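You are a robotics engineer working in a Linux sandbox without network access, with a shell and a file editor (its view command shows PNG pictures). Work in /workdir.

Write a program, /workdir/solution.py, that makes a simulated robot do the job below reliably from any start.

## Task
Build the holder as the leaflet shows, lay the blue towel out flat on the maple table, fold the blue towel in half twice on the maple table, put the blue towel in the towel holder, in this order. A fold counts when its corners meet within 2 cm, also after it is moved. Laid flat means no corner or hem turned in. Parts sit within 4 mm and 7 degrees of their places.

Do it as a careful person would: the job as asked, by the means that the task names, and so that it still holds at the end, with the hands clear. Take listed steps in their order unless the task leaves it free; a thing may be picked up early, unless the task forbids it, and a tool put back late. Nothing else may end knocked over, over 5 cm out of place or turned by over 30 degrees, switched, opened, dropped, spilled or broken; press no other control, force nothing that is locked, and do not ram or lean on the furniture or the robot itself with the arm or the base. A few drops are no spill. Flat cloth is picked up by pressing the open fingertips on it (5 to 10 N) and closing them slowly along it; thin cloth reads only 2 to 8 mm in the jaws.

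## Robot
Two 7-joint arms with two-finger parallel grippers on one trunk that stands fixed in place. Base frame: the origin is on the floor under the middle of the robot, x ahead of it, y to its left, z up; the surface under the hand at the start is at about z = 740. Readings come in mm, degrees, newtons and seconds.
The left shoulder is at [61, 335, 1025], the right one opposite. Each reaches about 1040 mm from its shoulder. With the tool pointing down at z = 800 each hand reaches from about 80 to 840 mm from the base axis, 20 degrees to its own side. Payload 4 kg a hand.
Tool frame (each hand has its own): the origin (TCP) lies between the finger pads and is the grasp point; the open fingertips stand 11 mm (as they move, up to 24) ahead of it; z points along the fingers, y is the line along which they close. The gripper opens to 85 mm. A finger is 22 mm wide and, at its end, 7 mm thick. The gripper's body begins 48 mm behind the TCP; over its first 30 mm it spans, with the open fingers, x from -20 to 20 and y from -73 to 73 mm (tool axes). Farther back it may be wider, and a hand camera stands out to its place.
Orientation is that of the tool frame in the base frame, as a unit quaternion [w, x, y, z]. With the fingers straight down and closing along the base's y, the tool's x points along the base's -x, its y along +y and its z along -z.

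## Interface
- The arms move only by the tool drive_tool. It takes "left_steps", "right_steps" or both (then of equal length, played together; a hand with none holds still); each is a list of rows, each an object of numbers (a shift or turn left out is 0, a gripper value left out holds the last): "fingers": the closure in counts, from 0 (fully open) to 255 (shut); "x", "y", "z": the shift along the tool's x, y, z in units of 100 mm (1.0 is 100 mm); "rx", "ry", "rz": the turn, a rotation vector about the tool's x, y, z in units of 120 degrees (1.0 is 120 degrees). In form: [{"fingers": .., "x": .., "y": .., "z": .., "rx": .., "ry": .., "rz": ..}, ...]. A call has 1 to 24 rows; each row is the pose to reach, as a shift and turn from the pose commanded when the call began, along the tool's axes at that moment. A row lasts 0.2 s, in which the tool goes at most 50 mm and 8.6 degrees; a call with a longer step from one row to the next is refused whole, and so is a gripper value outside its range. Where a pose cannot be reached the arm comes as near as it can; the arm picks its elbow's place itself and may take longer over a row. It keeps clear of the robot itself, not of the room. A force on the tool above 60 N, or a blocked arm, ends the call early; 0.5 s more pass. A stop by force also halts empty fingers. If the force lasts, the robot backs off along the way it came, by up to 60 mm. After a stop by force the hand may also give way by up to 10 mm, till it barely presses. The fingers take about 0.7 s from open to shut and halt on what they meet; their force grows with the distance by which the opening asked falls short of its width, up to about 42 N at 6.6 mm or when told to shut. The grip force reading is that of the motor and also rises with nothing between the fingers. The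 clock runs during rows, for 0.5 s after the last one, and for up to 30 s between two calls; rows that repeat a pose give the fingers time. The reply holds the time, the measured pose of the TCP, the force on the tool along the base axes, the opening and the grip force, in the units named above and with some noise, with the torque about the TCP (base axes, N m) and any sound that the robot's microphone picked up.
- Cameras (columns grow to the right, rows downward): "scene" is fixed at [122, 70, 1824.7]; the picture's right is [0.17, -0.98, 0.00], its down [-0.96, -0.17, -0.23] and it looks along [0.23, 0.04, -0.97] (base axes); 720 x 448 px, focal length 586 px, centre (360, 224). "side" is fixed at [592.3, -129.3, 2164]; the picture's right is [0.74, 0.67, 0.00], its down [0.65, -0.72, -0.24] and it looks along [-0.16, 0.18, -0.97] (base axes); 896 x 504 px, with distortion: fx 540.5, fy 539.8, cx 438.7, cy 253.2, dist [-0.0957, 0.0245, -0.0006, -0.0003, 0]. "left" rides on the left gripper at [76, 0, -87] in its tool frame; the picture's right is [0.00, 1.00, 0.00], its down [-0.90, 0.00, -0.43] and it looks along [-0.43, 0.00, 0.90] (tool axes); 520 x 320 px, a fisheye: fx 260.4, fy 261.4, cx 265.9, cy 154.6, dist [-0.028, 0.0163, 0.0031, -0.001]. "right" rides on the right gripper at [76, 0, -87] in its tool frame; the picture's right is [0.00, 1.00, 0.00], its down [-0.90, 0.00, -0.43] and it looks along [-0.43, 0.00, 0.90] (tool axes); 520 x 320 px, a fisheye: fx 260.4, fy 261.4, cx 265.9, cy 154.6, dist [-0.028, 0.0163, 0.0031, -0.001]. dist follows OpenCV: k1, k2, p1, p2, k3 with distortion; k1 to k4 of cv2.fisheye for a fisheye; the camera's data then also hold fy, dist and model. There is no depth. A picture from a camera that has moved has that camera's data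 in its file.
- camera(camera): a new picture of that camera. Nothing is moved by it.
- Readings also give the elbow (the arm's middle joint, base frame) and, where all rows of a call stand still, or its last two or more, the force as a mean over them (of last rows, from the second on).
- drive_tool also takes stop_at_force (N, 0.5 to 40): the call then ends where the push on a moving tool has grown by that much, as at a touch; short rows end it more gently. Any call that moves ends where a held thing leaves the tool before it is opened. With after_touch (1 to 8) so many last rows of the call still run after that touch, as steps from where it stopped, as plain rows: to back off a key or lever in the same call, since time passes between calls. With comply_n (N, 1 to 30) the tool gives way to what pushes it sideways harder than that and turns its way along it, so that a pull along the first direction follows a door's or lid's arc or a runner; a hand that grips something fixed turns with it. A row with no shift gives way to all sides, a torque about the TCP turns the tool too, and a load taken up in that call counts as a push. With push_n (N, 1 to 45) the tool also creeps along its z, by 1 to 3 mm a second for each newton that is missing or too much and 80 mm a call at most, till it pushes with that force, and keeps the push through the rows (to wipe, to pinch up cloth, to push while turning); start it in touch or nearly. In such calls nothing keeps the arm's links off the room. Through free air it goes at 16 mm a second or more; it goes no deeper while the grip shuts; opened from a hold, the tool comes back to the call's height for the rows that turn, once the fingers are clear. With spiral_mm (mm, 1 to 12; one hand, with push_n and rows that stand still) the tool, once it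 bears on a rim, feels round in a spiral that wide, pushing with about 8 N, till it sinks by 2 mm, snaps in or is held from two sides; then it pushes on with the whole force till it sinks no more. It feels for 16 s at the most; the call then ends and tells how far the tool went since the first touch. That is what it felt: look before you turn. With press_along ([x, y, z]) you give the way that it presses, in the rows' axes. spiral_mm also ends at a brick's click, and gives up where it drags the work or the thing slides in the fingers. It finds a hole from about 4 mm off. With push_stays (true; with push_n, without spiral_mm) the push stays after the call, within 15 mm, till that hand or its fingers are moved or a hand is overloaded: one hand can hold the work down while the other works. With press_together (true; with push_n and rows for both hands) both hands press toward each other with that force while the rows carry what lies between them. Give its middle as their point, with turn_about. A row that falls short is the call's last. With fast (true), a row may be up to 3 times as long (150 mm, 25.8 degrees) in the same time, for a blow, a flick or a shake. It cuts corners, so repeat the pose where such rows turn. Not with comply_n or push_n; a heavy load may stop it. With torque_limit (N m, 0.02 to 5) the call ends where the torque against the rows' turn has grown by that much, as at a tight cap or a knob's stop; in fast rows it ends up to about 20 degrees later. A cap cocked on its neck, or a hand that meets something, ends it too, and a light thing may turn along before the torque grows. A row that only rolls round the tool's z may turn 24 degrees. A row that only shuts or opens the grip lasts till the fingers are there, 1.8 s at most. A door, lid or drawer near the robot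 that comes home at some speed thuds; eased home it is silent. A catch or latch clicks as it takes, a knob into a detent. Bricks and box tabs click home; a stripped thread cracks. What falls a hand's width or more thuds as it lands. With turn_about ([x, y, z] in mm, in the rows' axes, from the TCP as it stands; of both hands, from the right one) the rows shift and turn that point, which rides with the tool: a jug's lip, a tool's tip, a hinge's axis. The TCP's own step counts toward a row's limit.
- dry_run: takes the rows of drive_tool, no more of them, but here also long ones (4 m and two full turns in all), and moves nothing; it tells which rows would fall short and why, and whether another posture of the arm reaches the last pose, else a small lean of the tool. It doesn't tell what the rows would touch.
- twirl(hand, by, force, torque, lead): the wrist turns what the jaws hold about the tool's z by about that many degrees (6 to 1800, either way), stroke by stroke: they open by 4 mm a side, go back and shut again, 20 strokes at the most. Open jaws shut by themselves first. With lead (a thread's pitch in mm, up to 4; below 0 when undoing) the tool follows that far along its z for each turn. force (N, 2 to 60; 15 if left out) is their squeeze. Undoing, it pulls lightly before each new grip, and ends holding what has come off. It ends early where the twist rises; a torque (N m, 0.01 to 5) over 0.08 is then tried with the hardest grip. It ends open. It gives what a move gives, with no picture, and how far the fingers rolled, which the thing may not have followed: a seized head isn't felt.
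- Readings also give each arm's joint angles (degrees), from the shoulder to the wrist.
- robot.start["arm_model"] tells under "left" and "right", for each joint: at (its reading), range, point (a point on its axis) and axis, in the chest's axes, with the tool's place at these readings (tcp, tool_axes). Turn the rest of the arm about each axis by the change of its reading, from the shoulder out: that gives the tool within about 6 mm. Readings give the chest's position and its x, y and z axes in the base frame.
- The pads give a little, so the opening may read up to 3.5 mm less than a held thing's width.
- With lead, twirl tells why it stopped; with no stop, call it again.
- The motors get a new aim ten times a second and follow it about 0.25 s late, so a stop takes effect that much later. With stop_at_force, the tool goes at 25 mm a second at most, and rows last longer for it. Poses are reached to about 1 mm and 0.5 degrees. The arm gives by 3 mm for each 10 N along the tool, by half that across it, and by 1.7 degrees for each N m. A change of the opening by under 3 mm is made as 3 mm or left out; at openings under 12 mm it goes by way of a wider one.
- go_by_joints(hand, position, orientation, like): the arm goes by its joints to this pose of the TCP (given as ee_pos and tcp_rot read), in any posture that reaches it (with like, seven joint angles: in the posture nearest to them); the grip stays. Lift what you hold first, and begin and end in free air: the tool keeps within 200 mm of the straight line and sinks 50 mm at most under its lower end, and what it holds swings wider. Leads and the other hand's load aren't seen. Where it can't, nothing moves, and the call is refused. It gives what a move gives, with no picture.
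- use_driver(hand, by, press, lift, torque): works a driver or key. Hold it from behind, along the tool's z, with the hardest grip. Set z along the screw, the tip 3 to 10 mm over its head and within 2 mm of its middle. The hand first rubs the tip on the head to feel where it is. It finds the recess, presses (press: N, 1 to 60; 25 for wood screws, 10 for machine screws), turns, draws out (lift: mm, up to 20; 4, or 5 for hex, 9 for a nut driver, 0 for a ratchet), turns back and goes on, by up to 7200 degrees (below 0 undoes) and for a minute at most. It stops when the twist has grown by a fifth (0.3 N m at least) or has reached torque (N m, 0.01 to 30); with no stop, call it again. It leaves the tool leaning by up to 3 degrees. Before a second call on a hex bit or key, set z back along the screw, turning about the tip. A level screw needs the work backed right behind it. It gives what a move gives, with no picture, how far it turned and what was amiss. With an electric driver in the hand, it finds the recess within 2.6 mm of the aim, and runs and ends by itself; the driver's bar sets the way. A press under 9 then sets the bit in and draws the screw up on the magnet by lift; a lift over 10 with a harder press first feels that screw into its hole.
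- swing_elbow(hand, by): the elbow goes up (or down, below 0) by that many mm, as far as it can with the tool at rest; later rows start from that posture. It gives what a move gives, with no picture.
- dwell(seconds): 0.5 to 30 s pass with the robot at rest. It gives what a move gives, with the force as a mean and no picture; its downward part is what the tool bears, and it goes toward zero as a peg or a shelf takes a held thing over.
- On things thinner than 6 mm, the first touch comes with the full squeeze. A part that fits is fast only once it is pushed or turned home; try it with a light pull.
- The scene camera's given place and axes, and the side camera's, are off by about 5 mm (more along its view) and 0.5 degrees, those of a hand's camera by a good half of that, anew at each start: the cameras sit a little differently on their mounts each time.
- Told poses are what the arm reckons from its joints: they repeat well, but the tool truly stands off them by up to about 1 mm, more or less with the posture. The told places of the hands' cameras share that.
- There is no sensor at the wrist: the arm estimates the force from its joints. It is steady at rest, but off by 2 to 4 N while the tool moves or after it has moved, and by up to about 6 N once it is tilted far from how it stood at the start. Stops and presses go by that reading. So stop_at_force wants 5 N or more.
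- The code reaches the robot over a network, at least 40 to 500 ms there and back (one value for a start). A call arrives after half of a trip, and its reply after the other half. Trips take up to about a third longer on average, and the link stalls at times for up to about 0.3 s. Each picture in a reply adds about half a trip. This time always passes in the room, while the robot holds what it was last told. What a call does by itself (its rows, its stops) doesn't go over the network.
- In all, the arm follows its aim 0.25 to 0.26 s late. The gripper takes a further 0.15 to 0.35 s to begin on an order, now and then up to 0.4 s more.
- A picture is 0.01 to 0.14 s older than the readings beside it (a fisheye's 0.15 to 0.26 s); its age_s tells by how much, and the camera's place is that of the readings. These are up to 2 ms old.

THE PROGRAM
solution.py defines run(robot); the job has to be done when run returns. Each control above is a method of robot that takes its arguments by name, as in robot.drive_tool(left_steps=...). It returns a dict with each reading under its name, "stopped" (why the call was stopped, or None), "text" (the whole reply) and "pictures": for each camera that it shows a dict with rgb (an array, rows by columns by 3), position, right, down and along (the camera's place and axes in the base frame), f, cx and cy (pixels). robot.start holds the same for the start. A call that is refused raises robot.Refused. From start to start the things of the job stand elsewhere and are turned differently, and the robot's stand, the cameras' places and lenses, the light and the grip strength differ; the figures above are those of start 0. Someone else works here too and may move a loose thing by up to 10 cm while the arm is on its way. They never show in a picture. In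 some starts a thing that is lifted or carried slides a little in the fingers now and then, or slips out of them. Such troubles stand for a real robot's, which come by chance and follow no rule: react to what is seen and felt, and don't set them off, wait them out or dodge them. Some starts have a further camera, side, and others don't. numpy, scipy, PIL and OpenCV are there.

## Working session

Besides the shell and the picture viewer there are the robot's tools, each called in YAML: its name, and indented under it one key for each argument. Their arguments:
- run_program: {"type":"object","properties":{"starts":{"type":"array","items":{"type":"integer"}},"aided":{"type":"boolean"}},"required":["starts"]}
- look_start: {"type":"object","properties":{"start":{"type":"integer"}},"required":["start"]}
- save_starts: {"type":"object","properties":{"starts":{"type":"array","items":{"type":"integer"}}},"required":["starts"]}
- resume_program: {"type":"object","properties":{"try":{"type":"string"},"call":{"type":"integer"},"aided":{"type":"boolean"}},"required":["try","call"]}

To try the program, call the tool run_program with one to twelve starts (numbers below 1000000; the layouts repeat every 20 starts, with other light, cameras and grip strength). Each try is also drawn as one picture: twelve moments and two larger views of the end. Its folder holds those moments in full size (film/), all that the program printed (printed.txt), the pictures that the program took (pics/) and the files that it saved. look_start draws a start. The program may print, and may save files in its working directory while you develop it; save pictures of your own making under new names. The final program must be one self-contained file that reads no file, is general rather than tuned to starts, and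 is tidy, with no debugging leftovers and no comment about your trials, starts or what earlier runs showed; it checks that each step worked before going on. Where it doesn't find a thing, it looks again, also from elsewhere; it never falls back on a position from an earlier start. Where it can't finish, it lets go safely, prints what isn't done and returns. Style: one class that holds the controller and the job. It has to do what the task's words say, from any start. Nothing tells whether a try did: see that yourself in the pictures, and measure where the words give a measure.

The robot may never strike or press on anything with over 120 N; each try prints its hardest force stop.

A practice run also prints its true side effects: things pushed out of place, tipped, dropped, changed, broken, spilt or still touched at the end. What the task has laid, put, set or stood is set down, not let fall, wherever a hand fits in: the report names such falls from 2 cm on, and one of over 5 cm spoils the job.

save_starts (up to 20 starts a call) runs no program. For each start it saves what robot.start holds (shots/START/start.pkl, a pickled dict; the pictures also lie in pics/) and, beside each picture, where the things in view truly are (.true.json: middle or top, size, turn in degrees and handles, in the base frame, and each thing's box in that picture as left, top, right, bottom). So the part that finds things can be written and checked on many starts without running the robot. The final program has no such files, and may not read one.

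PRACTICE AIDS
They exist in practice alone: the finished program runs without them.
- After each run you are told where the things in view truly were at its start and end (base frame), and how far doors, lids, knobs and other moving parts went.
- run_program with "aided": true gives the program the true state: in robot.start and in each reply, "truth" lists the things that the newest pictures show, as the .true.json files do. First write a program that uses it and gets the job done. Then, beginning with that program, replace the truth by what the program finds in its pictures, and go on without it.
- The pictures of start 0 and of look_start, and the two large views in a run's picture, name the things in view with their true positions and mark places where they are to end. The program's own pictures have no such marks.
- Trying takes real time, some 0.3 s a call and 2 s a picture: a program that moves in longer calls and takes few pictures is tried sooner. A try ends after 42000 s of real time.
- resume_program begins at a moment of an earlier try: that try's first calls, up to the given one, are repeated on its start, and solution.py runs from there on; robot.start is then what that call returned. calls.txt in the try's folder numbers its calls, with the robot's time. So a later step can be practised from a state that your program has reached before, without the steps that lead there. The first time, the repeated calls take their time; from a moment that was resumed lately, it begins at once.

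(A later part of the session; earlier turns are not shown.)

View /workdir/v/a.png

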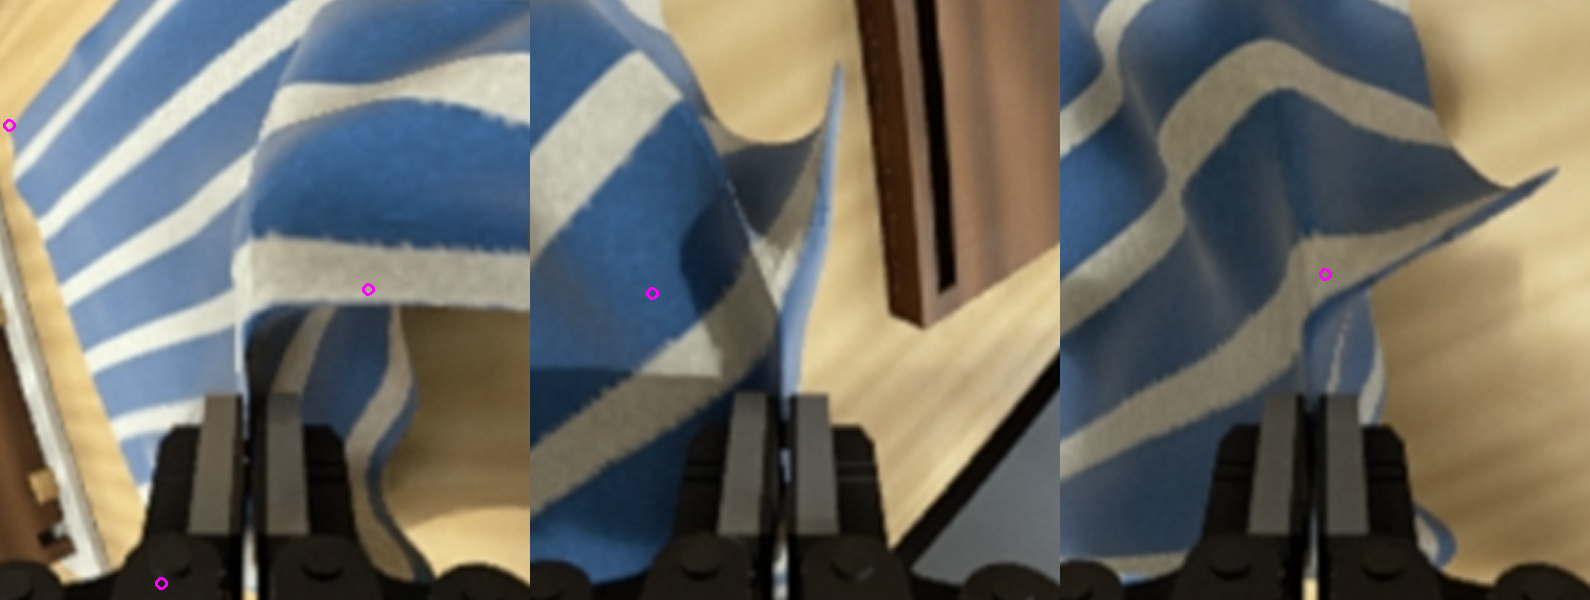

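```bash
cd /workdir && ls && wc -l src/* && cat mk.sh && cat src/a_head.py
```

```text
base.py
c1.py
cloth0.py
cloth1.py
e1.py
e10.py
e11.py
e12.py
e13.py
e14.py
e15.py
e16.py
e17.py
e18.py
e19.py
e2.py
e20.py
e21.py
e22.py
e23.py
e24.py
e25.py
e3.py
e4.py
e5.py
e6.py
e7.py
e8.py
e9.py
jl.py
lg.py
lib0.py
m1.py
mk.sh
mock.py
mont.py
motion.py
old
pics
runs
shots
solution.py
src
start0
sv.sh
t1.py
t10.py
t11.py
t2.py
t3.py
t4.py
t5.py
t6.py
t7.py
t8.py
t9.py
tc.py
tk.py
tv.py
tw.py
tz.py
v
vt.py
  287 src/a_head.py
  191 src/b_move.py
  141 src/c_see.py
  292 src/d_build.py
  148 src/e_towel.py
   54 src/y_dev.py
 1113 total
#!/bin/bash
cd /workdir; cat src/[a-x]_*.py src/y_dev.py $1 > solution.py; python -c "import solution"
"""Build the towel holder, lay the towel flat, fold it twice and put it in the holder.

Lengths are in mm, angles in degrees and forces in N, in the robot's base frame. A hand's pose is
(x, y, z, yaw, pitch, roll), where x, y, z is the place of its shut fingertips. Everything is found
with the two hand cameras, which are first calibrated on the holder's base.
"""
from itertools import chain, combinations, permutations, product
from types import SimpleNamespace

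import cv2
import numpy as np
from scipy.optimize import differential_evolution
from scipy.spatial.transform import Rotation

HANDS = ('left', 'right')
TABLE = 740.0                   # height of the table top
TIP = 24.0                      # shut fingertips ahead of the TCP
WRIST = 309.0                   # wrist behind the TCP
UPPER_ARM, FOREARM = 421.0, 314.0
REACH = (268.0, 705.0)          # wrist distances from the shoulder that the arms manage
OPEN = 85.0                     # the jaws' widest opening
CLEAR = 900.0                   # fingertip height for going from place to place
CARRY = 843.0                   # height of a carried slat's lower edge

BASE = (284.0, 224.0, 19.0)     # parts as length, width, height
SIDE = (260.0, 10.0, 60.0)
CROSS = (236.0, 10.0, 68.0)
GROOVE = (261.8, 11.8, 12.0)
GROOVE_OFFSET = 98.0            # grooves from the base's middle line
NOTCH_OFFSET = 110.0            # a side slat's notch from its middle
BITE = 36.0                     # how far the fingertips reach down a slat
SEARCH = (0, 1.3, -1.3, 2.6, -2.6, 3.9, -3.9, 5.2, -5.2)    # offsets at which a seat is felt for

TOWEL = (390.0, 270.0)
STRIPES = 38.6                  # the pitch of its white stripes, which run lengthwise
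MARGINS = (23.5, 13.5)          # the first stripe's middle from either long hem
PINCH = 48.0                    # the opening from which cloth is pinched up
INSET = 12.0                    # how far inside a hem the middle of a fingertip goes

CELL = 2.0                      # the top view's grid covers the table within reach
GRID = np.stack(np.meshgrid(np.arange(150, 720, CELL), np.arange(-560, 800, CELL), indexing='ij'), -1)


def unit(v):
    return np.asarray(v, float) / (np.linalg.norm(v, axis=-1, keepdims=True) + 1e-12)


def heading(angle):
    return np.array([np.cos(np.radians(angle)), np.sin(np.radians(angle))])


def bearing(v):
    return float(np.degrees(np.arctan2(v[1], v[0])))


def wrap(angle, about=0.0, period=360.0):
    return about + (angle - about + period / 2) % period - period / 2


def angle_between(axes, others):
    return np.degrees(Rotation.from_matrix(axes.T @ others).magnitude())


def pose(place, yaw, pitch=0.0, roll=0.0):
    return np.array([*place, yaw, pitch, roll], float)


def frame(yaw, pitch=0.0, roll=0.0):
    """Tool axes: pitch leans the fingers about their closing line, roll leans them along it."""
    return Rotation.from_euler('ZXY', [yaw, roll, 180 - pitch], degrees=True).as_matrix()


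def drawn_back(width):
    """How far the fingertips stand behind their shut place at this opening."""
    return 57 * (np.cos(np.radians(6)) - np.sqrt(1 - (width / 114 - 0.1045) ** 2))


def part(size, middle, axes):
    """A box whose axes run along its length, width and height."""
    return SimpleNamespace(size=size, middle=np.array(middle, float), axes=axes, yaw=bearing(axes[:, 0]))


def standing(size, xy, bottom, yaw, tilt=0.0, lean=0.0):
    """A part with its lowest corner at the height bottom; tilt dips its front end, lean turns it about its length."""
    axes = Rotation.from_euler('ZYX', [yaw, tilt, lean], degrees=True).as_matrix()
    return part(size, [*xy, bottom + abs(axes[2]) @ size / 2], axes)


def foot(thing):
    return thing.middle[2] - abs(thing.axes[2]) @ thing.size / 2


def local(thing, along, across=0.0):
    """The xy of a point given in a part's own axes."""
    return thing.middle[:2] + along * heading(thing.yaw) + across * heading(thing.yaw + 90)


def sample(view, image, points):
    """The image's values where these points show in the view; 0 outside the picture."""
    x, y, z = np.moveaxis((points - view.place) @ view.axes, -1, 0)
    radius = np.hypot(x, y) + 1e-9
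    angle = np.arctan2(radius, z)
    scale = angle * np.polyval([*view.dist[::-1], 1], np.minimum(angle, 1.4) ** 2) / radius
    column, row = x * scale * view.focal[0] + view.centre[0], y * scale * view.focal[1] + view.centre[1]
    return cv2.remap(image, np.atleast_2d(column).astype(np.float32), np.atleast_2d(row).astype(np.float32),
                     cv2.INTER_LINEAR).reshape(x.shape + image.shape[2:])


def overhead(view, image, z):
    """The image as a top view of the plane at height z."""
    return sample(view, image, np.dstack([GRID, np.full(GRID.shape[:2], z)]))


def hits(thing, eye, points):
    """Which sight lines from the eye through the points meet the part."""
    axes, half = thing.axes, np.array(thing.size) / 2
    origin, rays = (eye - thing.middle) @ axes, (points - eye) @ axes + 1e-9
    a, b = (-half - origin) / rays, (half - origin) / rays
    return np.minimum(a, b).max(-1) < np.maximum(a, b).min(-1)


def outline(thing, eye):
    """Points on the part's outline as seen from the eye, and unit normals toward the brighter side."""
    axes, half = thing.axes, np.array(thing.size) / 2
    near = (eye - thing.middle) @ axes
    edges = []
    for (i, j), a, b in product(combinations(range(3), 2), (-1, 1), (-1, 1)):
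        if (a * near[i] > half[i]) != (b * near[j] > half[j]):
            out = a * np.eye(3)[i] + b * np.eye(3)[j]
            edges.append((out * half, 3 - i - j, half[3 - i - j], np.zeros(3)))
    if thing.size == BASE:
        for side, (i, j), a in product((-1, 1), ((0, 1), (1, 0)), (-1, 1)):
            middle = np.array([0, side * GROOVE_OFFSET, half[2]])
            edges.append((middle + a * GROOVE[i] / 2 * np.eye(3)[i], j, GROOVE[j] / 2, middle))
    points, normals = [], []
    for middle, k, length, inside in edges:
        steps = np.linspace(3 - length, length - 3, max(2, int(length / 3)))
        normal = unit(np.cross(middle - near, np.eye(3)[k]))
        points.append(middle + steps[:, None] * np.eye(3)[k])
        normals.append(np.tile(normal * np.sign(normal @ (middle - inside)), (len(steps), 1)))
    return np.vstack(points) @ axes.T + thing.middle, np.vstack(normals) @ axes.T


def inside(thing, xy, margin=0.0):
    """Which of the points lie within the part's footprint, grown by the margin."""
    offset = xy - thing.middle[:2]
    return ((abs(offset @ heading(thing.yaw)) < thing.size[0] / 2 + margin)
            & (abs(offset @ heading(thing.yaw + 90)) < thing.size[1] / 2 + margin))


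def oblongs(evidence, size, rim, least, step=3):
    """The xy and yaw of oblongs, best first, in a top view that is 1 on them and -1 around them."""
    reach = int((np.hypot(*size[:2]) / 2 + rim) / CELL) + 1
    offsets = np.moveaxis(np.mgrid[-reach:reach + 1, -reach:reach + 1], 0, -1) * CELL
    yaws, scores = np.arange(-90, 90, step), []
    for yaw in yaws:
        shape = standing(size, (0, 0), 0, yaw)
        inner = inside(shape, offsets)
        outer = inside(shape, offsets, rim) & ~inner
        kernel = (inner / inner.sum() - outer / outer.sum()).astype(np.float32) / 2
        scores.append(cv2.filter2D(evidence, -1, kernel, borderType=cv2.BORDER_CONSTANT))
    score, yaw = np.max(scores, 0), yaws[np.argmax(scores, 0)]
    while score.max() > least:
        at = np.unravel_index(score.argmax(), score.shape)
        yield GRID[at], float(yaw[at])
        score[inside(standing(size, GRID[at], 0, yaw[at]), GRID, rim)] = 0


def likeness(states, size, views):
    """How well slats match the unexplained walnut and edges in the views; a state holds standing's numbers."""
    half, unit_axes = np.array(size) / 2, np.eye(3)
    edges = [(a * unit_axes[i], b * unit_axes[j], step * unit_axes[3 - i - j], weight)
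             for (i, j), steps, weight in (((1, 2), np.linspace(-0.75, 0.75, 8), 1), ((0, 2), [0], 3),
                                           ((0, 1), [-0.35, 0.35], 2))
             for a, b, step in product((-1, 1), (-1, 1), steps)]
    first, second, steps, weights = map(np.array, zip(*edges))
    rim, out = (first + second + steps) * half, 2.5 * (first + second)
    rounded = (second[:, 2] > 0) & ((first[:, 0] < 0) | (first[:, 0] > 0) & (size == CROSS))
    rim[rounded] -= 1.1 * out[rounded]
    core = np.array(list(product(np.linspace(-0.9, 0.9, 6), [0], (-0.7, 0, 0.7)))) * half
    axes = Rotation.from_euler('ZYX', states[:, 3:], degrees=True).as_matrix()
    middles = states[:, :3] + np.outer(abs(axes[:, 2]) @ half, [0, 0, 1])
    points = middles[:, None] + np.vstack([rim, rim - out, rim + out, core]) @ axes.transpose(0, 2, 1)
    score = 0
    for view in views:
        eye = np.einsum('nij,ni->nj', axes, view.place - middles)
        a, b = (eye @ normals.T > abs(normals) @ half for normals in (first, second))
        on, within, beyond, body = np.split(sample(view, view.unexplained, points), len(rim) * np.arange(1, 4), 1)
        score += (np.average(on[..., 1], 1, (a | b) * weights) + 0.4 * body[..., 0].mean(1)
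                  + 0.3 * np.average((within - beyond)[..., 0], 1, (a ^ b) * weights))
    return score / len(views)


def evolve(seeds, size, views):
    """The score and the slat that evolve from these states."""
    seeds = seeds + np.random.default_rng(0).normal(0, 1.2, (50, 6))
    low, high = seeds.min(0) - [25, 25, 25, 10, 15, 25], seeds.max(0) + [25, 25, 25, 10, 15, 25]
    low[2] = TABLE
    result = differential_evolution(
        lambda states: -likeness(states.T, size, views), list(zip(low, high)), strategy='randtobest1bin', maxiter=200,
        tol=0.002, init=seeds, mutation=(0.4, 0.9), recombination=0.9, polish=False, vectorized=True,
        updating='deferred', seed=0)
    return -result.fun, standing(size, result.x[:2], *result.x[2:])


def best_slat(sizes, views):
    """The score and the slat that match the views best."""
    rng, count, found = np.random.default_rng(0), 4000, []
    walnut = np.mean([overhead(view, view.unexplained[..., 0], TABLE + 35) for view in views], 0)
    cells = GRID[(walnut > 0.25) & (GRID[..., 0] > 220) & (GRID[..., 0] < 560)]
    if len(cells) < 50:
        return 0.0, None
    for leans in (np.zeros(count), np.where(rng.random(count) < 0.5, 90, rng.uniform(20, 160, count))):
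        yaws = np.where(rng.random(count) < 0.5, rng.normal(0, 12, count), rng.uniform(-90, 90, count))
        seeds = np.column_stack([rng.choice(cells, count), TABLE + rng.choice([0, 12, 19, 28, 67], count),
                                 yaws, np.zeros(count), leans])
        seeds = seeds[np.argsort(-likeness(seeds, sizes[0], views))[:50]]
        found += [evolve(seeds, size, views) for size in set(sizes)]
    slat = notched(max(found, key=lambda pair: pair[0])[1], views)
    angles = Rotation.from_matrix(slat.axes).as_euler('ZYX', degrees=True)
    return evolve(np.array([*slat.middle[:2], foot(slat), *angles]), slat.size, views)


def notched(slat, views):
    """The slat with its axes turned so that its notches are where the views show them."""
    places, edge = ([NOTCH_OFFSET], 1) if slat.size == SIDE else ([-GROOVE_OFFSET, GROOVE_OFFSET], -1)
    spots = [((0, 0, edge), (0, 0, edge * slat.size[2] / 2))]
    spots += [((0, side, 0), (0, 5 * side, edge * (slat.size[2] / 2 - depth))) for side in (-1, 1) for depth in (6, 16)]
    scores = {}
    for flip in ((1, 1, 1), (-1, -1, 1), (1, -1, -1), (-1, 1, -1)):
        axes, scores[flip] = slat.axes * flip, 0.0
        for view, along, (normal, spot) in product(views, places, spots):
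            lines = np.add.outer([along, 0.7 * along], np.arange(-8, 9, 1.0))[..., None] * [1, 0, 0] + spot
            points = slat.middle + lines @ axes.T
            notch, plain = sample(view, view.ridge, points).mean(1)
            facing = unit(view.place - points[0, 8]) @ axes @ normal
            scores[flip] += max(facing, 0) ** 2 * (notch - plain - 0.06) * sample(view, view.free, points).min()
    return part(slat.size, slat.middle, slat.axes * max(scores, key=scores.get))


def read(image, xy):
    """A top view's values at these places."""
    cells = np.clip(np.rint((xy - GRID[0, 0]) / CELL).astype(int), 0, np.array(image.shape) - 1)
    return image[cells[..., 0], cells[..., 1]]


def own_corners(towel):
    """The places on the towel's outline that look most like its own corners, with the hems' directions."""
    patch = np.array(list(product((5, 13, 21, 29), np.arange(3, 40, 3.0))))
    rim = np.array([(-6, b) for b in range(-6, 37, 6)] + [(a, -6) for a in range(0, 25, 6)], float)
    found = []
    for yaw, turn in product(range(0, 360, 6), (90, -90)):
        hems = np.array([heading(yaw), heading(yaw + turn)])
        places = towel.outline[:, None] + patch @ hems
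        blue, white = read(towel.blue, places), read(towel.white, places)
        bare = 1 - read(towel.cloth, towel.outline[:, None] + rim @ hems).mean(1)
        for margin in MARGINS:
            off = abs(wrap(patch[:, 1] - margin, 0, STRIPES))
            scores = blue[:, (off > 10) & (patch[:, 1] > 4)].mean(1) * white[:, off < 5].mean(1) * bare ** 2
            found += [(scores[i], i, hems, margin) for i in np.argsort(-scores)[:40]]
    corners = []
    for score, i, hems, margin in sorted(found, key=lambda entry: -entry[0]):
        if len(corners) < 6 and all(np.linalg.norm(towel.outline[i] - corner.xy) > 30 for corner in corners):
            corners.append(SimpleNamespace(xy=towel.outline[i], long=hems[0], short=hems[1], margin=margin, score=score))
    return corners


def four_sides(points):
    """The corners, in turn, of the four straight sides along an outline, and how far it strays from them."""
    corners = cv2.boxPoints(cv2.minAreaRect(points.astype(np.float32))).astype(float)
    for _ in range(2):
        lines = []
        for a, b in zip(corners, np.roll(corners, -1, 0)):
            across = unit([a[1] - b[1], b[0] - a[0]])
            along, off = (points - a) @ (b - a) / np.sum((b - a) ** 2), (points - a) @ across
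            side = (abs(along - 0.5) < 0.44) & (abs(off) < 25)
            slope, start = np.polyfit(along[side], off[side], 1) if side.sum() > 10 else (0, 0)
            lines.append(np.cross([*(a + start * across), 1], [*(b + (start + slope) * across), 1]))
        meetings = np.cross(np.roll(lines, 1, 0), lines)
        corners = meetings[:, :2] / meetings[:, 2:]
    strays = [abs(cv2.pointPolygonTest(shape.astype(np.float32), tuple(map(float, point)), True))
              for shape, others in ((corners, points), (points, corners)) for point in others]
    return corners, max(strays)


class TowelJob:
    """The controller and the job."""
```

```bash
cd /workdir && cat src/b_move.py
```

```text
    def __init__(self, robot):
        self.robot, self.reading = robot, robot.start
        self.shoulder = {hand: np.array(robot.start['chest position']) + [61, side * 335, 0]
                         for hand, side in zip(HANDS, (1, -1))}
        self.mount = {hand: np.zeros(6) for hand in HANDS}      # each camera's error in shift and turn
        self.tint = {}                                          # the table's colour in each camera
        self.at, self.sent = {}, {}                             # last aim as a pose, and as TCP place and axes
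        self.held = {}                                          # the opening under which a hand has lost its load
        self.base = None
        self.seated = []                                        # the places that hold their slat
        self.lane = None                                        # the free table's range in y, beside the holder
        for hand in HANDS:
            self.sync(hand)

    # ------------------------------------------------------------------ moving

    def axes(self, hand):
        return Rotation.from_quat(np.roll(self.reading[hand + '_tcp_rot'], -1)).as_matrix()

    def tip(self, hand):
        return self.reading[hand + '_ee_pos'] + TIP * self.axes(hand)[:, 2]

    def width(self, hand):
        return self.reading[hand + '_grip_width']

    def sync(self, hand):
        """Take the measured pose as the aim. The wrist's joint tells which full turn the yaw is in."""
        axes, tip = self.axes(hand), self.tip(hand)
        yaw, roll, pitch = Rotation.from_matrix(axes * [-1, 1, -1]).as_euler('ZXY', degrees=True)
        forearm = tip - (TIP + WRIST) * axes[:, 2] - self.reading[hand + '_elbow']
        twist = self.reading[hand + '_joint angles'][6] * (1 if hand == 'left' else -1)
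        self.at[hand] = pose(tip, wrap(yaw, bearing(forearm) - 180 - twist), -pitch, roll)
        self.sent[hand] = tip - TIP * axes[:, 2], axes

    def easy_yaw(self, hand, xy):
        """The yaw at which the wrist is in the middle of its range."""
        return bearing(xy[:2] - self.shoulder[hand][:2]) - 180

    def posture(self, hand, aim):
        """The wrist's bearing and distance from the shoulder, and the lean of an upright arm's upper part."""
        wrist = aim[:3] - (TIP + WRIST) * frame(*aim[3:])[:, 2] - self.shoulder[hand]
        far = np.linalg.norm(wrist)
        lift = np.arccos(np.clip((UPPER_ARM ** 2 + far ** 2 - FOREARM ** 2) / (2 * UPPER_ARM * far), -1, 1))
        return bearing(wrist), far, np.degrees(np.arccos(wrist[2] / far) - lift)

    def reaches(self, hand, aim, margin=3.0):
        """Whether the arm takes this pose with its elbow ahead of the shoulder and the wrist within its turn."""
        toward, far, lean = self.posture(hand, aim)
        return REACH[0] + margin < far < REACH[1] - margin and lean > 9 and 8 < toward - aim[3] < 352

    def vantage(self, hand, xy, height, yaw=None, slant=0.0, above=0.0):
        """A pose in which the camera, at this height, sees the place this far above the picture's middle."""
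        yaw, target = self.easy_yaw(hand, xy) if yaw is None else yaw, np.array([*xy, TABLE + 30])
        for pitch in sorted(range(-55, 16, 4), key=lambda pitch: abs(pitch + 25 - above - slant)):
            sight = frame(yaw, pitch + 25 - above)[:, 2]
            camera = target + sight * (height - target[2]) / sight[2]
            aim = pose(camera - frame(yaw, pitch) @ [76, 0, -87 - TIP], yaw, pitch)
            if self.reaches(hand, aim):
                break
        return aim

    def holding(self, hand, thing, grip):
        """The pose of a hand whose pose in the part's own axes is grip."""
        turned = thing.axes @ frame(*grip[3:]) * [-1, 1, -1]
        yaw, roll, pitch = Rotation.from_matrix(turned).as_euler('ZXY', degrees=True)
        aim = pose(thing.middle + thing.axes @ grip[:3], yaw, -pitch, roll)
        aim[3] = wrap(yaw, self.posture(hand, aim)[0] - 180)
        return aim

    def tool(self, hand, aim):
        """The TCP's place and axes for a pose, leaning as far as the arm's reach demands."""
        axes, arm = frame(*aim[3:]), aim[:3] - self.shoulder[hand]
        far, long = np.linalg.norm(arm), TIP + WRIST
        least, most = np.arccos(np.clip((far ** 2 + long ** 2 - np.square(REACH)) / (2 * long * far), -1, 1))
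        angle = np.arccos(np.clip(axes[:, 2] @ arm / far, -1, 1))
        lean = unit(np.cross(arm, axes[:, 2])) * (np.clip(angle, least, most) - angle)
        axes = Rotation.from_rotvec(lean).as_matrix() @ axes
        return aim[:3] - TIP * axes[:, 2], axes

    def play(self, paths, widths=None, **options):
        """Drive the hands through their poses, one to a row. True if they arrived.

        A load that leaves its hand raises InterruptedError with the place where that happened.
        """
        count = len(next(iter(paths.values())))
        for first in range(0, count, 24):
            span = range(first, min(count, first + 24))
            rows = {hand + '_steps': [] for hand in paths}
            for hand, i in product(paths, span):
                (place, axes), (origin, start) = self.tool(hand, paths[hand][i]), self.sent[hand]
                turn = Rotation.from_matrix(start.T @ axes).as_rotvec(degrees=True)
                values = np.concatenate([(place - origin) @ start / 100, turn / 120]).tolist()
                row = dict(zip(('x', 'y', 'z', 'rx', 'ry', 'rz'), values))
                if widths and hand in widths:
                    row['fingers'] = float(np.clip(255 * (1 - np.broadcast_to(widths[hand], count)[i] / OPEN), 0, 255))
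                rows[hand + '_steps'].append(row)
            self.reading = self.robot.drive_tool(**rows, **options)
            arrived = [self.arrived(hand, paths[hand][span[-1]], options.get('push_n')) for hand in paths]
            for hand, least in self.held.items():
                if self.width(hand) < least:
                    self.held = {}
                    raise InterruptedError(self.tip(hand)[:2])
            if not all(arrived):
                return False
        return True

    def arrived(self, hand, aim, push):
        """Note where a call has left the hand's aim, and tell whether it is the one asked for."""
        place, axes = self.tool(hand, aim)
        measured = np.array(self.reading[hand + '_ee_pos'])
        off, askew = np.linalg.norm(measured - place), angle_between(axes, self.axes(hand))
        if push and askew < 3:
            measured += 0.3 * push * axes[:, 2]         # the arm gives by this much
            self.at[hand], self.sent[hand] = pose(measured + TIP * axes[:, 2], *aim[3:]), (measured, axes)
        elif self.reading['stopped'] or off > 8 or askew > 3:
            self.sync(hand)
            return False
        else:
            self.at[hand] = aim.copy()
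            self.sent[hand] = place if off < 1.5 else measured, axes if askew < 0.7 else self.axes(hand)
        return not self.reading['stopped']

    def trace(self, curve, step=45.0, turn=8.0, hold=0, ease=False, widths=None, **options):
        """Follow a curve, which gives the hands' poses from 0 to 1, in rows of this step and turn."""
        knots = np.linspace(0, 1, 41)
        cost = np.full(40, 1e-6)
        for hand in curve(0):
            tools = [self.tool(hand, curve(u)[hand]) for u in knots]
            cost = np.maximum(cost, [max(np.linalg.norm(b[0] - a[0]) / step, angle_between(a[1], b[1]) / turn)
                                     for a, b in zip(tools, tools[1:])])
        total = np.concatenate([[0], np.cumsum(cost)])
        gains = np.ones(int(np.ceil(total[-1])) + 2 * ease)
        if ease and len(gains) > 4:
            gains[[0, 1, -2, -1]] = 1 / 3, 2 / 3, 2 / 3, 1 / 3
        rows = [curve(u) for u in np.interp(np.cumsum(gains) / gains.sum() * total[-1], total, knots)]
        rows += rows[-1:] * hold
        return self.play({hand: [row[hand] for row in rows] for hand in rows[0]}, widths, **options)

    def go(self, aims, **options):
        start = {hand: self.at[hand].copy() for hand in aims}
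        return self.trace(lambda u: {hand: start[hand] + u * (aims[hand] - start[hand]) for hand in aims}, **options)

    def shift(self, hands, by, **options):
        return self.go({hand: self.at[hand] + pose(by, 0) for hand in hands}, **options)

    def press(self, hands, force, rows=3, **options):
        """Press along the fingers from where the hands are."""
        return self.play({hand: [self.at[hand]] * rows for hand in hands}, push_n=force, **options)

    def grip(self, hands, width):
        self.held = {hand: least for hand, least in self.held.items() if hand not in hands}
        self.play({hand: [self.at[hand]] * 3 for hand in hands}, {hand: width for hand in hands})

    def untangle(self, hand):
        """Bring an arm whose elbow has gone round the shoulder back to an upright posture."""
        joints = self.reading[hand + '_joint angles']
        if joints[1] > 0 and abs(joints[2]) < 120:
            return
        aim = pose([430, np.clip(self.at[hand][1], *self.shoulder[hand][1] + [-150, 150]), 980], self.at[hand][3])
        toward, _, lean = self.posture(hand, aim)
        twist = np.clip(toward - 180 - aim[3], -150, 150)
        aim[3] = toward - 180 - twist
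        place, axes = self.tool(hand, aim)
        side = 1 if hand == 'left' else -1
        self.reading = self.robot.go_by_joints(
            hand=hand, position=place.tolist(), orientation=np.roll(Rotation.from_matrix(axes).as_quat(), 1).tolist(),
            like=[float(-side * toward), float(lean), 0, 95, 0, 70, float(side * twist)])
        self.sync(hand)

    def travel(self, aims, **options):
        """Go to poses by way of a height that clears everything on the table."""
        def lifted(aim):
            return aim + pose([0, 0, max(0, CLEAR - aim[2])], 0)
        for _ in range(3):
            low = {hand: lifted(self.at[hand]) for hand in aims if self.at[hand][2] < CLEAR - 5}
            if low:
                self.go(low)
            for hand in aims:
                self.untangle(hand)
            down = {hand: aim for hand, aim in aims.items() if aim[2] < CLEAR}
            if self.go({hand: lifted(aim) for hand, aim in aims.items()}, **options) and (not down or self.go(down)):
                return
        raise RuntimeError('a hand could not get to its place')

    def use(self, hand):
        """Take the other hand out of this one's way."""
        other, side = ('right', -1) if hand == 'left' else ('left', 1)
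        rest = pose([340, side * 560, 960], -180)
        if np.linalg.norm(self.at[other][:3] - rest[:3]) > 10:
            self.travel({other: rest})
```

```bash
cd /workdir && cat src/e_towel.py src/y_dev.py
```

```text
    # ------------------------------------------------------------------ handling the towel

    def towel_view(self, hand, y):
        xy = (470, y + 110) if hand == 'left' else (385, y - 110)
        return self.vantage(hand, xy, 1170, -180, 0, 14)

    def see_towel(self):
        """Look for the towel with both hands, beside the holder first, and note how much table is free for it."""
        holder = max(local(self.base, a * BASE[0] / 2, BASE[1] / 2)[1] for a in (-1, 1))
        for y in holder + np.array([230, 30, 400]):
            self.travel({hand: self.towel_view(hand, y) for hand in HANDS}, widths=dict.fromkeys(HANDS, OPEN), hold=1)
            towel = self.towel_in([self.look(hand) for hand in HANDS])
            if towel:
                board = cv2.erode(towel.other.astype(np.uint8), np.ones((5, 5))) > 0
                board &= (abs(GRID[..., 0] - 400) < 160) & (GRID[..., 1] > holder + 300)
                self.lane = holder, min(GRID[board][:, 1].min(initial=holder + 500) - 4, self.lane[1] if self.lane else np.inf)
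                return towel
        raise RuntimeError('the towel was not found')

    def footing(self, hand, xy, yaw, splay=0.0, z=TABLE):
        """The pose in which both fingertips touch down here, pitched by the splay or as the arm's reach demands."""
        aims = [pose([*xy, z + 11 * abs(np.sin(np.radians(pitch)))], yaw, pitch)
                for pitch in sorted(range(-40, 41, 2), key=lambda pitch: abs(pitch - splay))]
        return next((aim for aim in aims if REACH[0] + 3 < self.posture(hand, aim)[1] < REACH[1] - 3), aims[0])

    def stroke(self, hands, start, end, push, outward=(0, 0)):
        """Shut or open the fingers along the cloth while they press on it, the hands moving outward as they open."""
        self.press(hands, push)
        widths = np.linspace(start, end, 9)[1:]
        paths = {hand: [self.at[hand] + pose((drawn_back(width) - drawn_back(start)) * self.axes(hand)[:, 2]
                                             + np.array([*outward, 0]) * (width - start) / 2, 0)
                        for width in widths] for hand in hands}
        self.play(paths, dict.fromkeys(hands, widths), push_n=push)

    def pinch(self, aims):
        """Pinch up a ridge of cloth with each of these hands."""
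        self.travel({hand: aim + pose([0, 0, 45], 0) for hand, aim in aims.items()}, widths=dict.fromkeys(aims, PINCH))
        self.go(aims, step=8, stop_at_force=9)
        self.stroke(aims, PINCH, 0, 7)
        self.held.update(dict.fromkeys(aims, 1.0))
        self.shift(aims, [0, 0, 50], step=12)
        self.say('pinched')

    def lay(self, ends, toward, drop, brush):
        """Bring the hanging towel down so that its lower edge is first brushed along the table."""
        for back, up, hold in ((drop + brush, drop + 45, 2), (drop + brush, drop + 15, 0), (drop - 15, drop - 15, 0), (0, 12, 0)):
            self.go({hand: end + pose([*(-back * toward), up], 0) for hand, end in ends.items()},
                    step=22, ease=hold > 0, hold=hold)
            self.say('lay')

    def unpinch(self, ends, toward):
        """Set the pinched ridge down and smooth it out toward the hem."""
        self.held = {}
        self.go(ends, step=8, stop_at_force=7)
        self.stroke(ends, 0, PINCH + 6, 4, toward)
        self.shift(ends, [0, 0, 70], step=20)

    def corner_grip(self, hand, corner):
        """The pose for pinching a corner, and the yaw at which its long hem then runs toward the other hand."""
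        xy, across = corner.xy + INSET * corner.long + (PINCH / 2 + 9) * corner.short, -90 if hand == 'left' else 90
        turn = wrap(across - bearing(corner.long))
        end = min((-90, -270), key=lambda end: abs(end - turn - self.easy_yaw(hand, xy)))
        return self.footing(hand, xy, end - turn), end

    def choose_corners(self, towel, rng):
        """The two corners most likely to be the ends of one long hem, by the hand that is to take them."""
        def merit(pair):
            left, right = pair
            line = unit(right.xy - left.xy)
            return (left.score + right.score + 0.4 * (left.margin == right.margin)
                    + 0.15 * (line @ left.long - line @ right.long) - 0.1 * line[1] + rng.normal(0, 0.03))
        return dict(zip(HANDS, max(permutations(own_corners(towel), 2), key=merit)))

    def spread(self, towel, rng):
        """Lift the towel by two corners, stretch it between them and lay it down."""
        corners, middle = self.choose_corners(towel, rng), np.mean(self.lane)
        sides = dict(zip(HANDS, (1, -1)))
        self.say(' '.join(f'{c.xy} {c.score:.2f} m{c.margin} l{bearing(c.long):.0f} s{bearing(c.short):.0f}' for c in corners.values()), [])
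        grips = {hand: self.corner_grip(hand, corner) for hand, corner in corners.items()}
        if np.linalg.norm((grips['left'][0] - grips['right'][0])[:2]) < 220:
            places = {hand: np.array([450, middle + 170 * side]) for hand, side in sides.items()}
            first, second = sorted(HANDS, key=lambda hand: np.linalg.norm(places[hand] - corners[hand].xy), reverse=True)
            self.use(first)
            self.pinch({first: grips[first][0]})
            self.go({first: pose([*places[first], TABLE + 60], grips[first][1])}, step=20, ease=True)
            self.travel({second: self.towel_view(second, middle)}, widths={second: OPEN}, hold=1)
            seen = self.towel_in([self.look(second)])
            corners[second] = max(own_corners(seen) if seen else [corners[second]],
                                  key=lambda corner: corner.score - np.linalg.norm(corner.xy - corners[second].xy) / 150)
            grips[second] = self.corner_grip(second, corners[second])
        self.pinch({hand: grips[hand][0] for hand in HANDS if hand not in self.held})

        def lifted(gap):
            return {hand: pose([400, middle + side * gap / 2, 1020], grips[hand][1]) for hand, side in sides.items()}
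        gap = TOWEL[0] - 2 * INSET
        self.go(lifted(min(gap, np.linalg.norm((self.at['left'] - self.at['right'])[:2]), 300)), step=25, ease=True)
        if not self.go(lifted(gap), step=5, stop_at_force=7):
            gap = self.at['left'][1] - self.at['right'][1] - 4
        self.say(f'gap {gap:.0f}')
        away = np.sign(sum(corner.score * sides[hand] * -np.cross([*corner.long, 0], [*corner.short, 0])[2]
                           for hand, corner in corners.items()) + 1e-9)
        ends = {hand: self.footing(hand, (508 if away > 0 else 310, middle + side * gap / 2), grips[hand][1])
                for hand, side in sides.items()}
        toward = np.array([away, 0])
        self.lay(ends, toward, TOWEL[1] - PINCH - 9, 70 if away > 0 else 50)
        self.unpinch(ends, toward)

    def fold(self, towel, toward, end, offset=0.0, brush=70):
        """Pinch the line that halves the longer sides, lift the towel by it and lay it down doubled."""
        corners = np.roll(towel.corners, -int(towel.sides[1] > towel.sides[0]), 0)
        right, left = sorted(((corners[0] + corners[1]) / 2, (corners[2] + corners[3]) / 2), key=sum)
        line, gap = unit(left - right), np.linalg.norm(left - right) - 2 * INSET - 3
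        splay, aims, ends = np.clip((260 - gap) / 6, 0, 22), {}, {}
        for hand, side in zip(HANDS, (1, -1)):
            xy = (left + right) / 2 + side * gap / 2 * line + offset * toward
            yaw = wrap(bearing(-side * line), self.easy_yaw(hand, xy))
            aims[hand] = self.footing(hand, xy, yaw, splay)
            ends[hand] = self.footing(hand, end + side * gap / 2 * toward[::-1], wrap(yaw, yaw, 90) + wrap(-yaw, 0, 90), splay)
        drop = (max(towel.sides) - PINCH) / 2
        self.pinch(aims)
        self.shift(HANDS, [0, 0, drop - 10], step=20)
        self.lay(ends, toward, drop, brush)
        self.grip(HANDS, 30)
        self.shift(HANDS, [0, 0, 70], step=20)

    def stow(self, towel, outward, aside=0.0):
        """Pinch all layers at one end of the folded towel and lay it into the holder from the open end."""
        hand = 'right'
        edges = (towel.corners + np.roll(towel.corners, -1, 0)) / 2
        edge = max(edges, key=lambda middle: middle @ outward)
        outward = unit(edge - towel.middle)
        xy = edge - (PINCH / 2 + 10) * outward + [aside, 0]
        turn = wrap(self.base.yaw - bearing(outward))
        yaw = wrap(bearing(outward) + 90, (self.easy_yaw(hand, xy) - 160 - turn) / 2, 180)
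        end = self.footing(hand, local(self.base, 70 - PINCH - 9, aside * outward[1]), yaw + turn, z=TABLE + BASE[2])
        self.use(hand)
        self.pinch({hand: self.footing(hand, xy, yaw)})
        drop = TOWEL[0] / 2 - PINCH - 9
        self.shift([hand], [0, 0, drop + 40], step=20)
        self.go({hand: end + pose([*(-100 * heading(self.base.yaw)), drop + 75], 0)}, step=22, ease=True)
        self.lay({hand: end}, heading(self.base.yaw), drop, 45)
        self.unpinch({hand: end}, heading(self.base.yaw))

    def measures(self, towel, length, width):
        """Whether the towel lies as an oblong of this size."""
        sides = np.roll(towel.sides, -int(towel.sides[1] > towel.sides[0]))
        return towel.stray < 9 and np.all(abs(sides - [length, width, length, width]) < 14)


import pickle, time, sys
np.set_printoptions(precision=1, suppress=True, linewidth=200)
class Spy:
    def __init__(s, robot):
        s.r = robot; s.start = robot.start; s.n = 0; s.calls = 0; s.truth = robot.start.get('truth'); s.T = time.time(); s.last = None
        if 'left_ee_pos' not in s.start or 'chest position' not in s.start: s.start = s.dwell(seconds=0.5)
    def camera(s, camera):
        r = s.r.camera(camera=camera); s.n += 1; s.calls += 1; c = dict(r['pictures'][camera])
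        if 'truth' in r: c['truth'] = s.truth = r['truth']
        c['reading'] = s.last and {k: v for k, v in s.last.items() if k not in ('pictures', 'text', 'arm_model', 'truth')}
        pickle.dump(c, open(f'p{s.n:03d}_{camera}_{sys._getframe(2).f_code.co_name.replace("_", "")}.pkl', 'wb')); return r
    def __getattr__(s, name):
        def f(**k):
            r = getattr(s.r, name)(**k); s.calls += 1
            if 'left_ee_pos' in r: s.last = r
            with open('log.txt', 'a') as o: o.write(f"#{s.calls} {sys._getframe(1).f_code.co_name} { {a: b for a, b in k.items() if 'steps' not in a} } {r['text']}\n")
            return r
        return f
class Dev(TowelJob):
    def say(s, tag, hs=HANDS):
        r = s.reading
        with open('say.txt', 'a') as o: print(tag, f"#{s.robot.calls} t{r['clock']:.0f}({time.time()-s.robot.T:.0f})", (r['stopped'] or '')[:7], *[f"{h[0]}: {s.tip(h)} F{r[h+'_contact_force']} w{r[h+'_grip_width']}" for h in hs], file=o)
    inject = 0; rng = None
    def play(s, paths, widths=None, **k):
        h = next(iter(paths)); who = sys._getframe(3).f_code.co_name + sys._getframe(4).f_code.co_name
        if s.inject and h in s.held and s.held[h] > 2 and not k and not widths and len(paths[h]) > 4:
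            s.rng = s.rng or np.random.default_rng(int(s.robot.start['left_ee_pos'][0] * 1000 + s.robot.start['pictures']['left']['f'] * 100))
            if s.rng.random() < 0.3:
                s.inject -= 1; i = int(s.rng.integers(2, len(paths[h]))); w = s.held.pop(h) + 6
                TowelJob.play(s, {h: paths[h][:i + 1]}, {h: [0] * (i - 1) + [w + 12] * 2}); s.say('INJECT', [h]); s.held = {}
                raise InterruptedError(s.tip(h)[:2])
        return TowelJob.play(s, paths, widths, **k)
    def true(s, name, cam=None):
        if cam: s.robot.camera(cam)
        return [t for t in s.robot.truth if t['name'] == name]
    def layout(s):
        B = s.true('slat board')[0]['centre']
        L = [(360,461),(397,461),(392,469),(395,462),(367,467),(367,461),(390,461),(380,465),(380,415),(371,460),(369,470),(405,469),(380,468),(364,569),(359,466),(409,411),(384,466),(372,567),(396,462),(385,520)]
        return int(np.argmin(np.linalg.norm(np.array(L) - B[:2], axis=1)))
    def towel_in(s, views, *a):
        t = TowelJob.towel_in(s, views, *a); T = s.true('blue towel') if s.robot.truth else []
        m = f'SEE p{s.robot.n} ' + (f'stray {t.stray:.0f} sides {t.sides.round()} mid {t.middle.round()}' if t else 'none')
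        if T:
            C = np.array(T[0]['own_corners']); d = lambda i, j: round(float(np.linalg.norm(C[i] - C[j])))
            m += f" | open {T[0]['lies_open']} top {T[0]['top_z']:.0f} L {d(0,3)} {d(1,2)} S {d(0,1)} {d(2,3)} D {d(0,2)} {d(1,3)} {(C - [0,0,740]).astype(int).tolist()}".replace(', ', ',')
        s.say(m, []); return t
    def cn(s, tag='', cam='scene'):
        r = s.robot.r.camera(camera=cam); T = [t for t in r['truth'] if t['name'] == 'blue towel']
        if not T: s.say(tag + ' unseen', []); return None
        C = np.array(T[0]['own_corners']); d = lambda i, j: round(float(np.linalg.norm(C[i] - C[j])))
        s.say(f"{tag} open {T[0]['lies_open']} top {T[0]['top_z']:.0f} L {d(0,3)} {d(1,2)} S {d(0,1)} {d(2,3)} D {d(0,2)} {d(1,3)} {(C - [0,0,740]).astype(int).tolist()}".replace(', ', ','), []); return C
    def load(s, run, st): s.mount = {h: np.array(m) for h, m in MOUNTS[run, st].items()}
```

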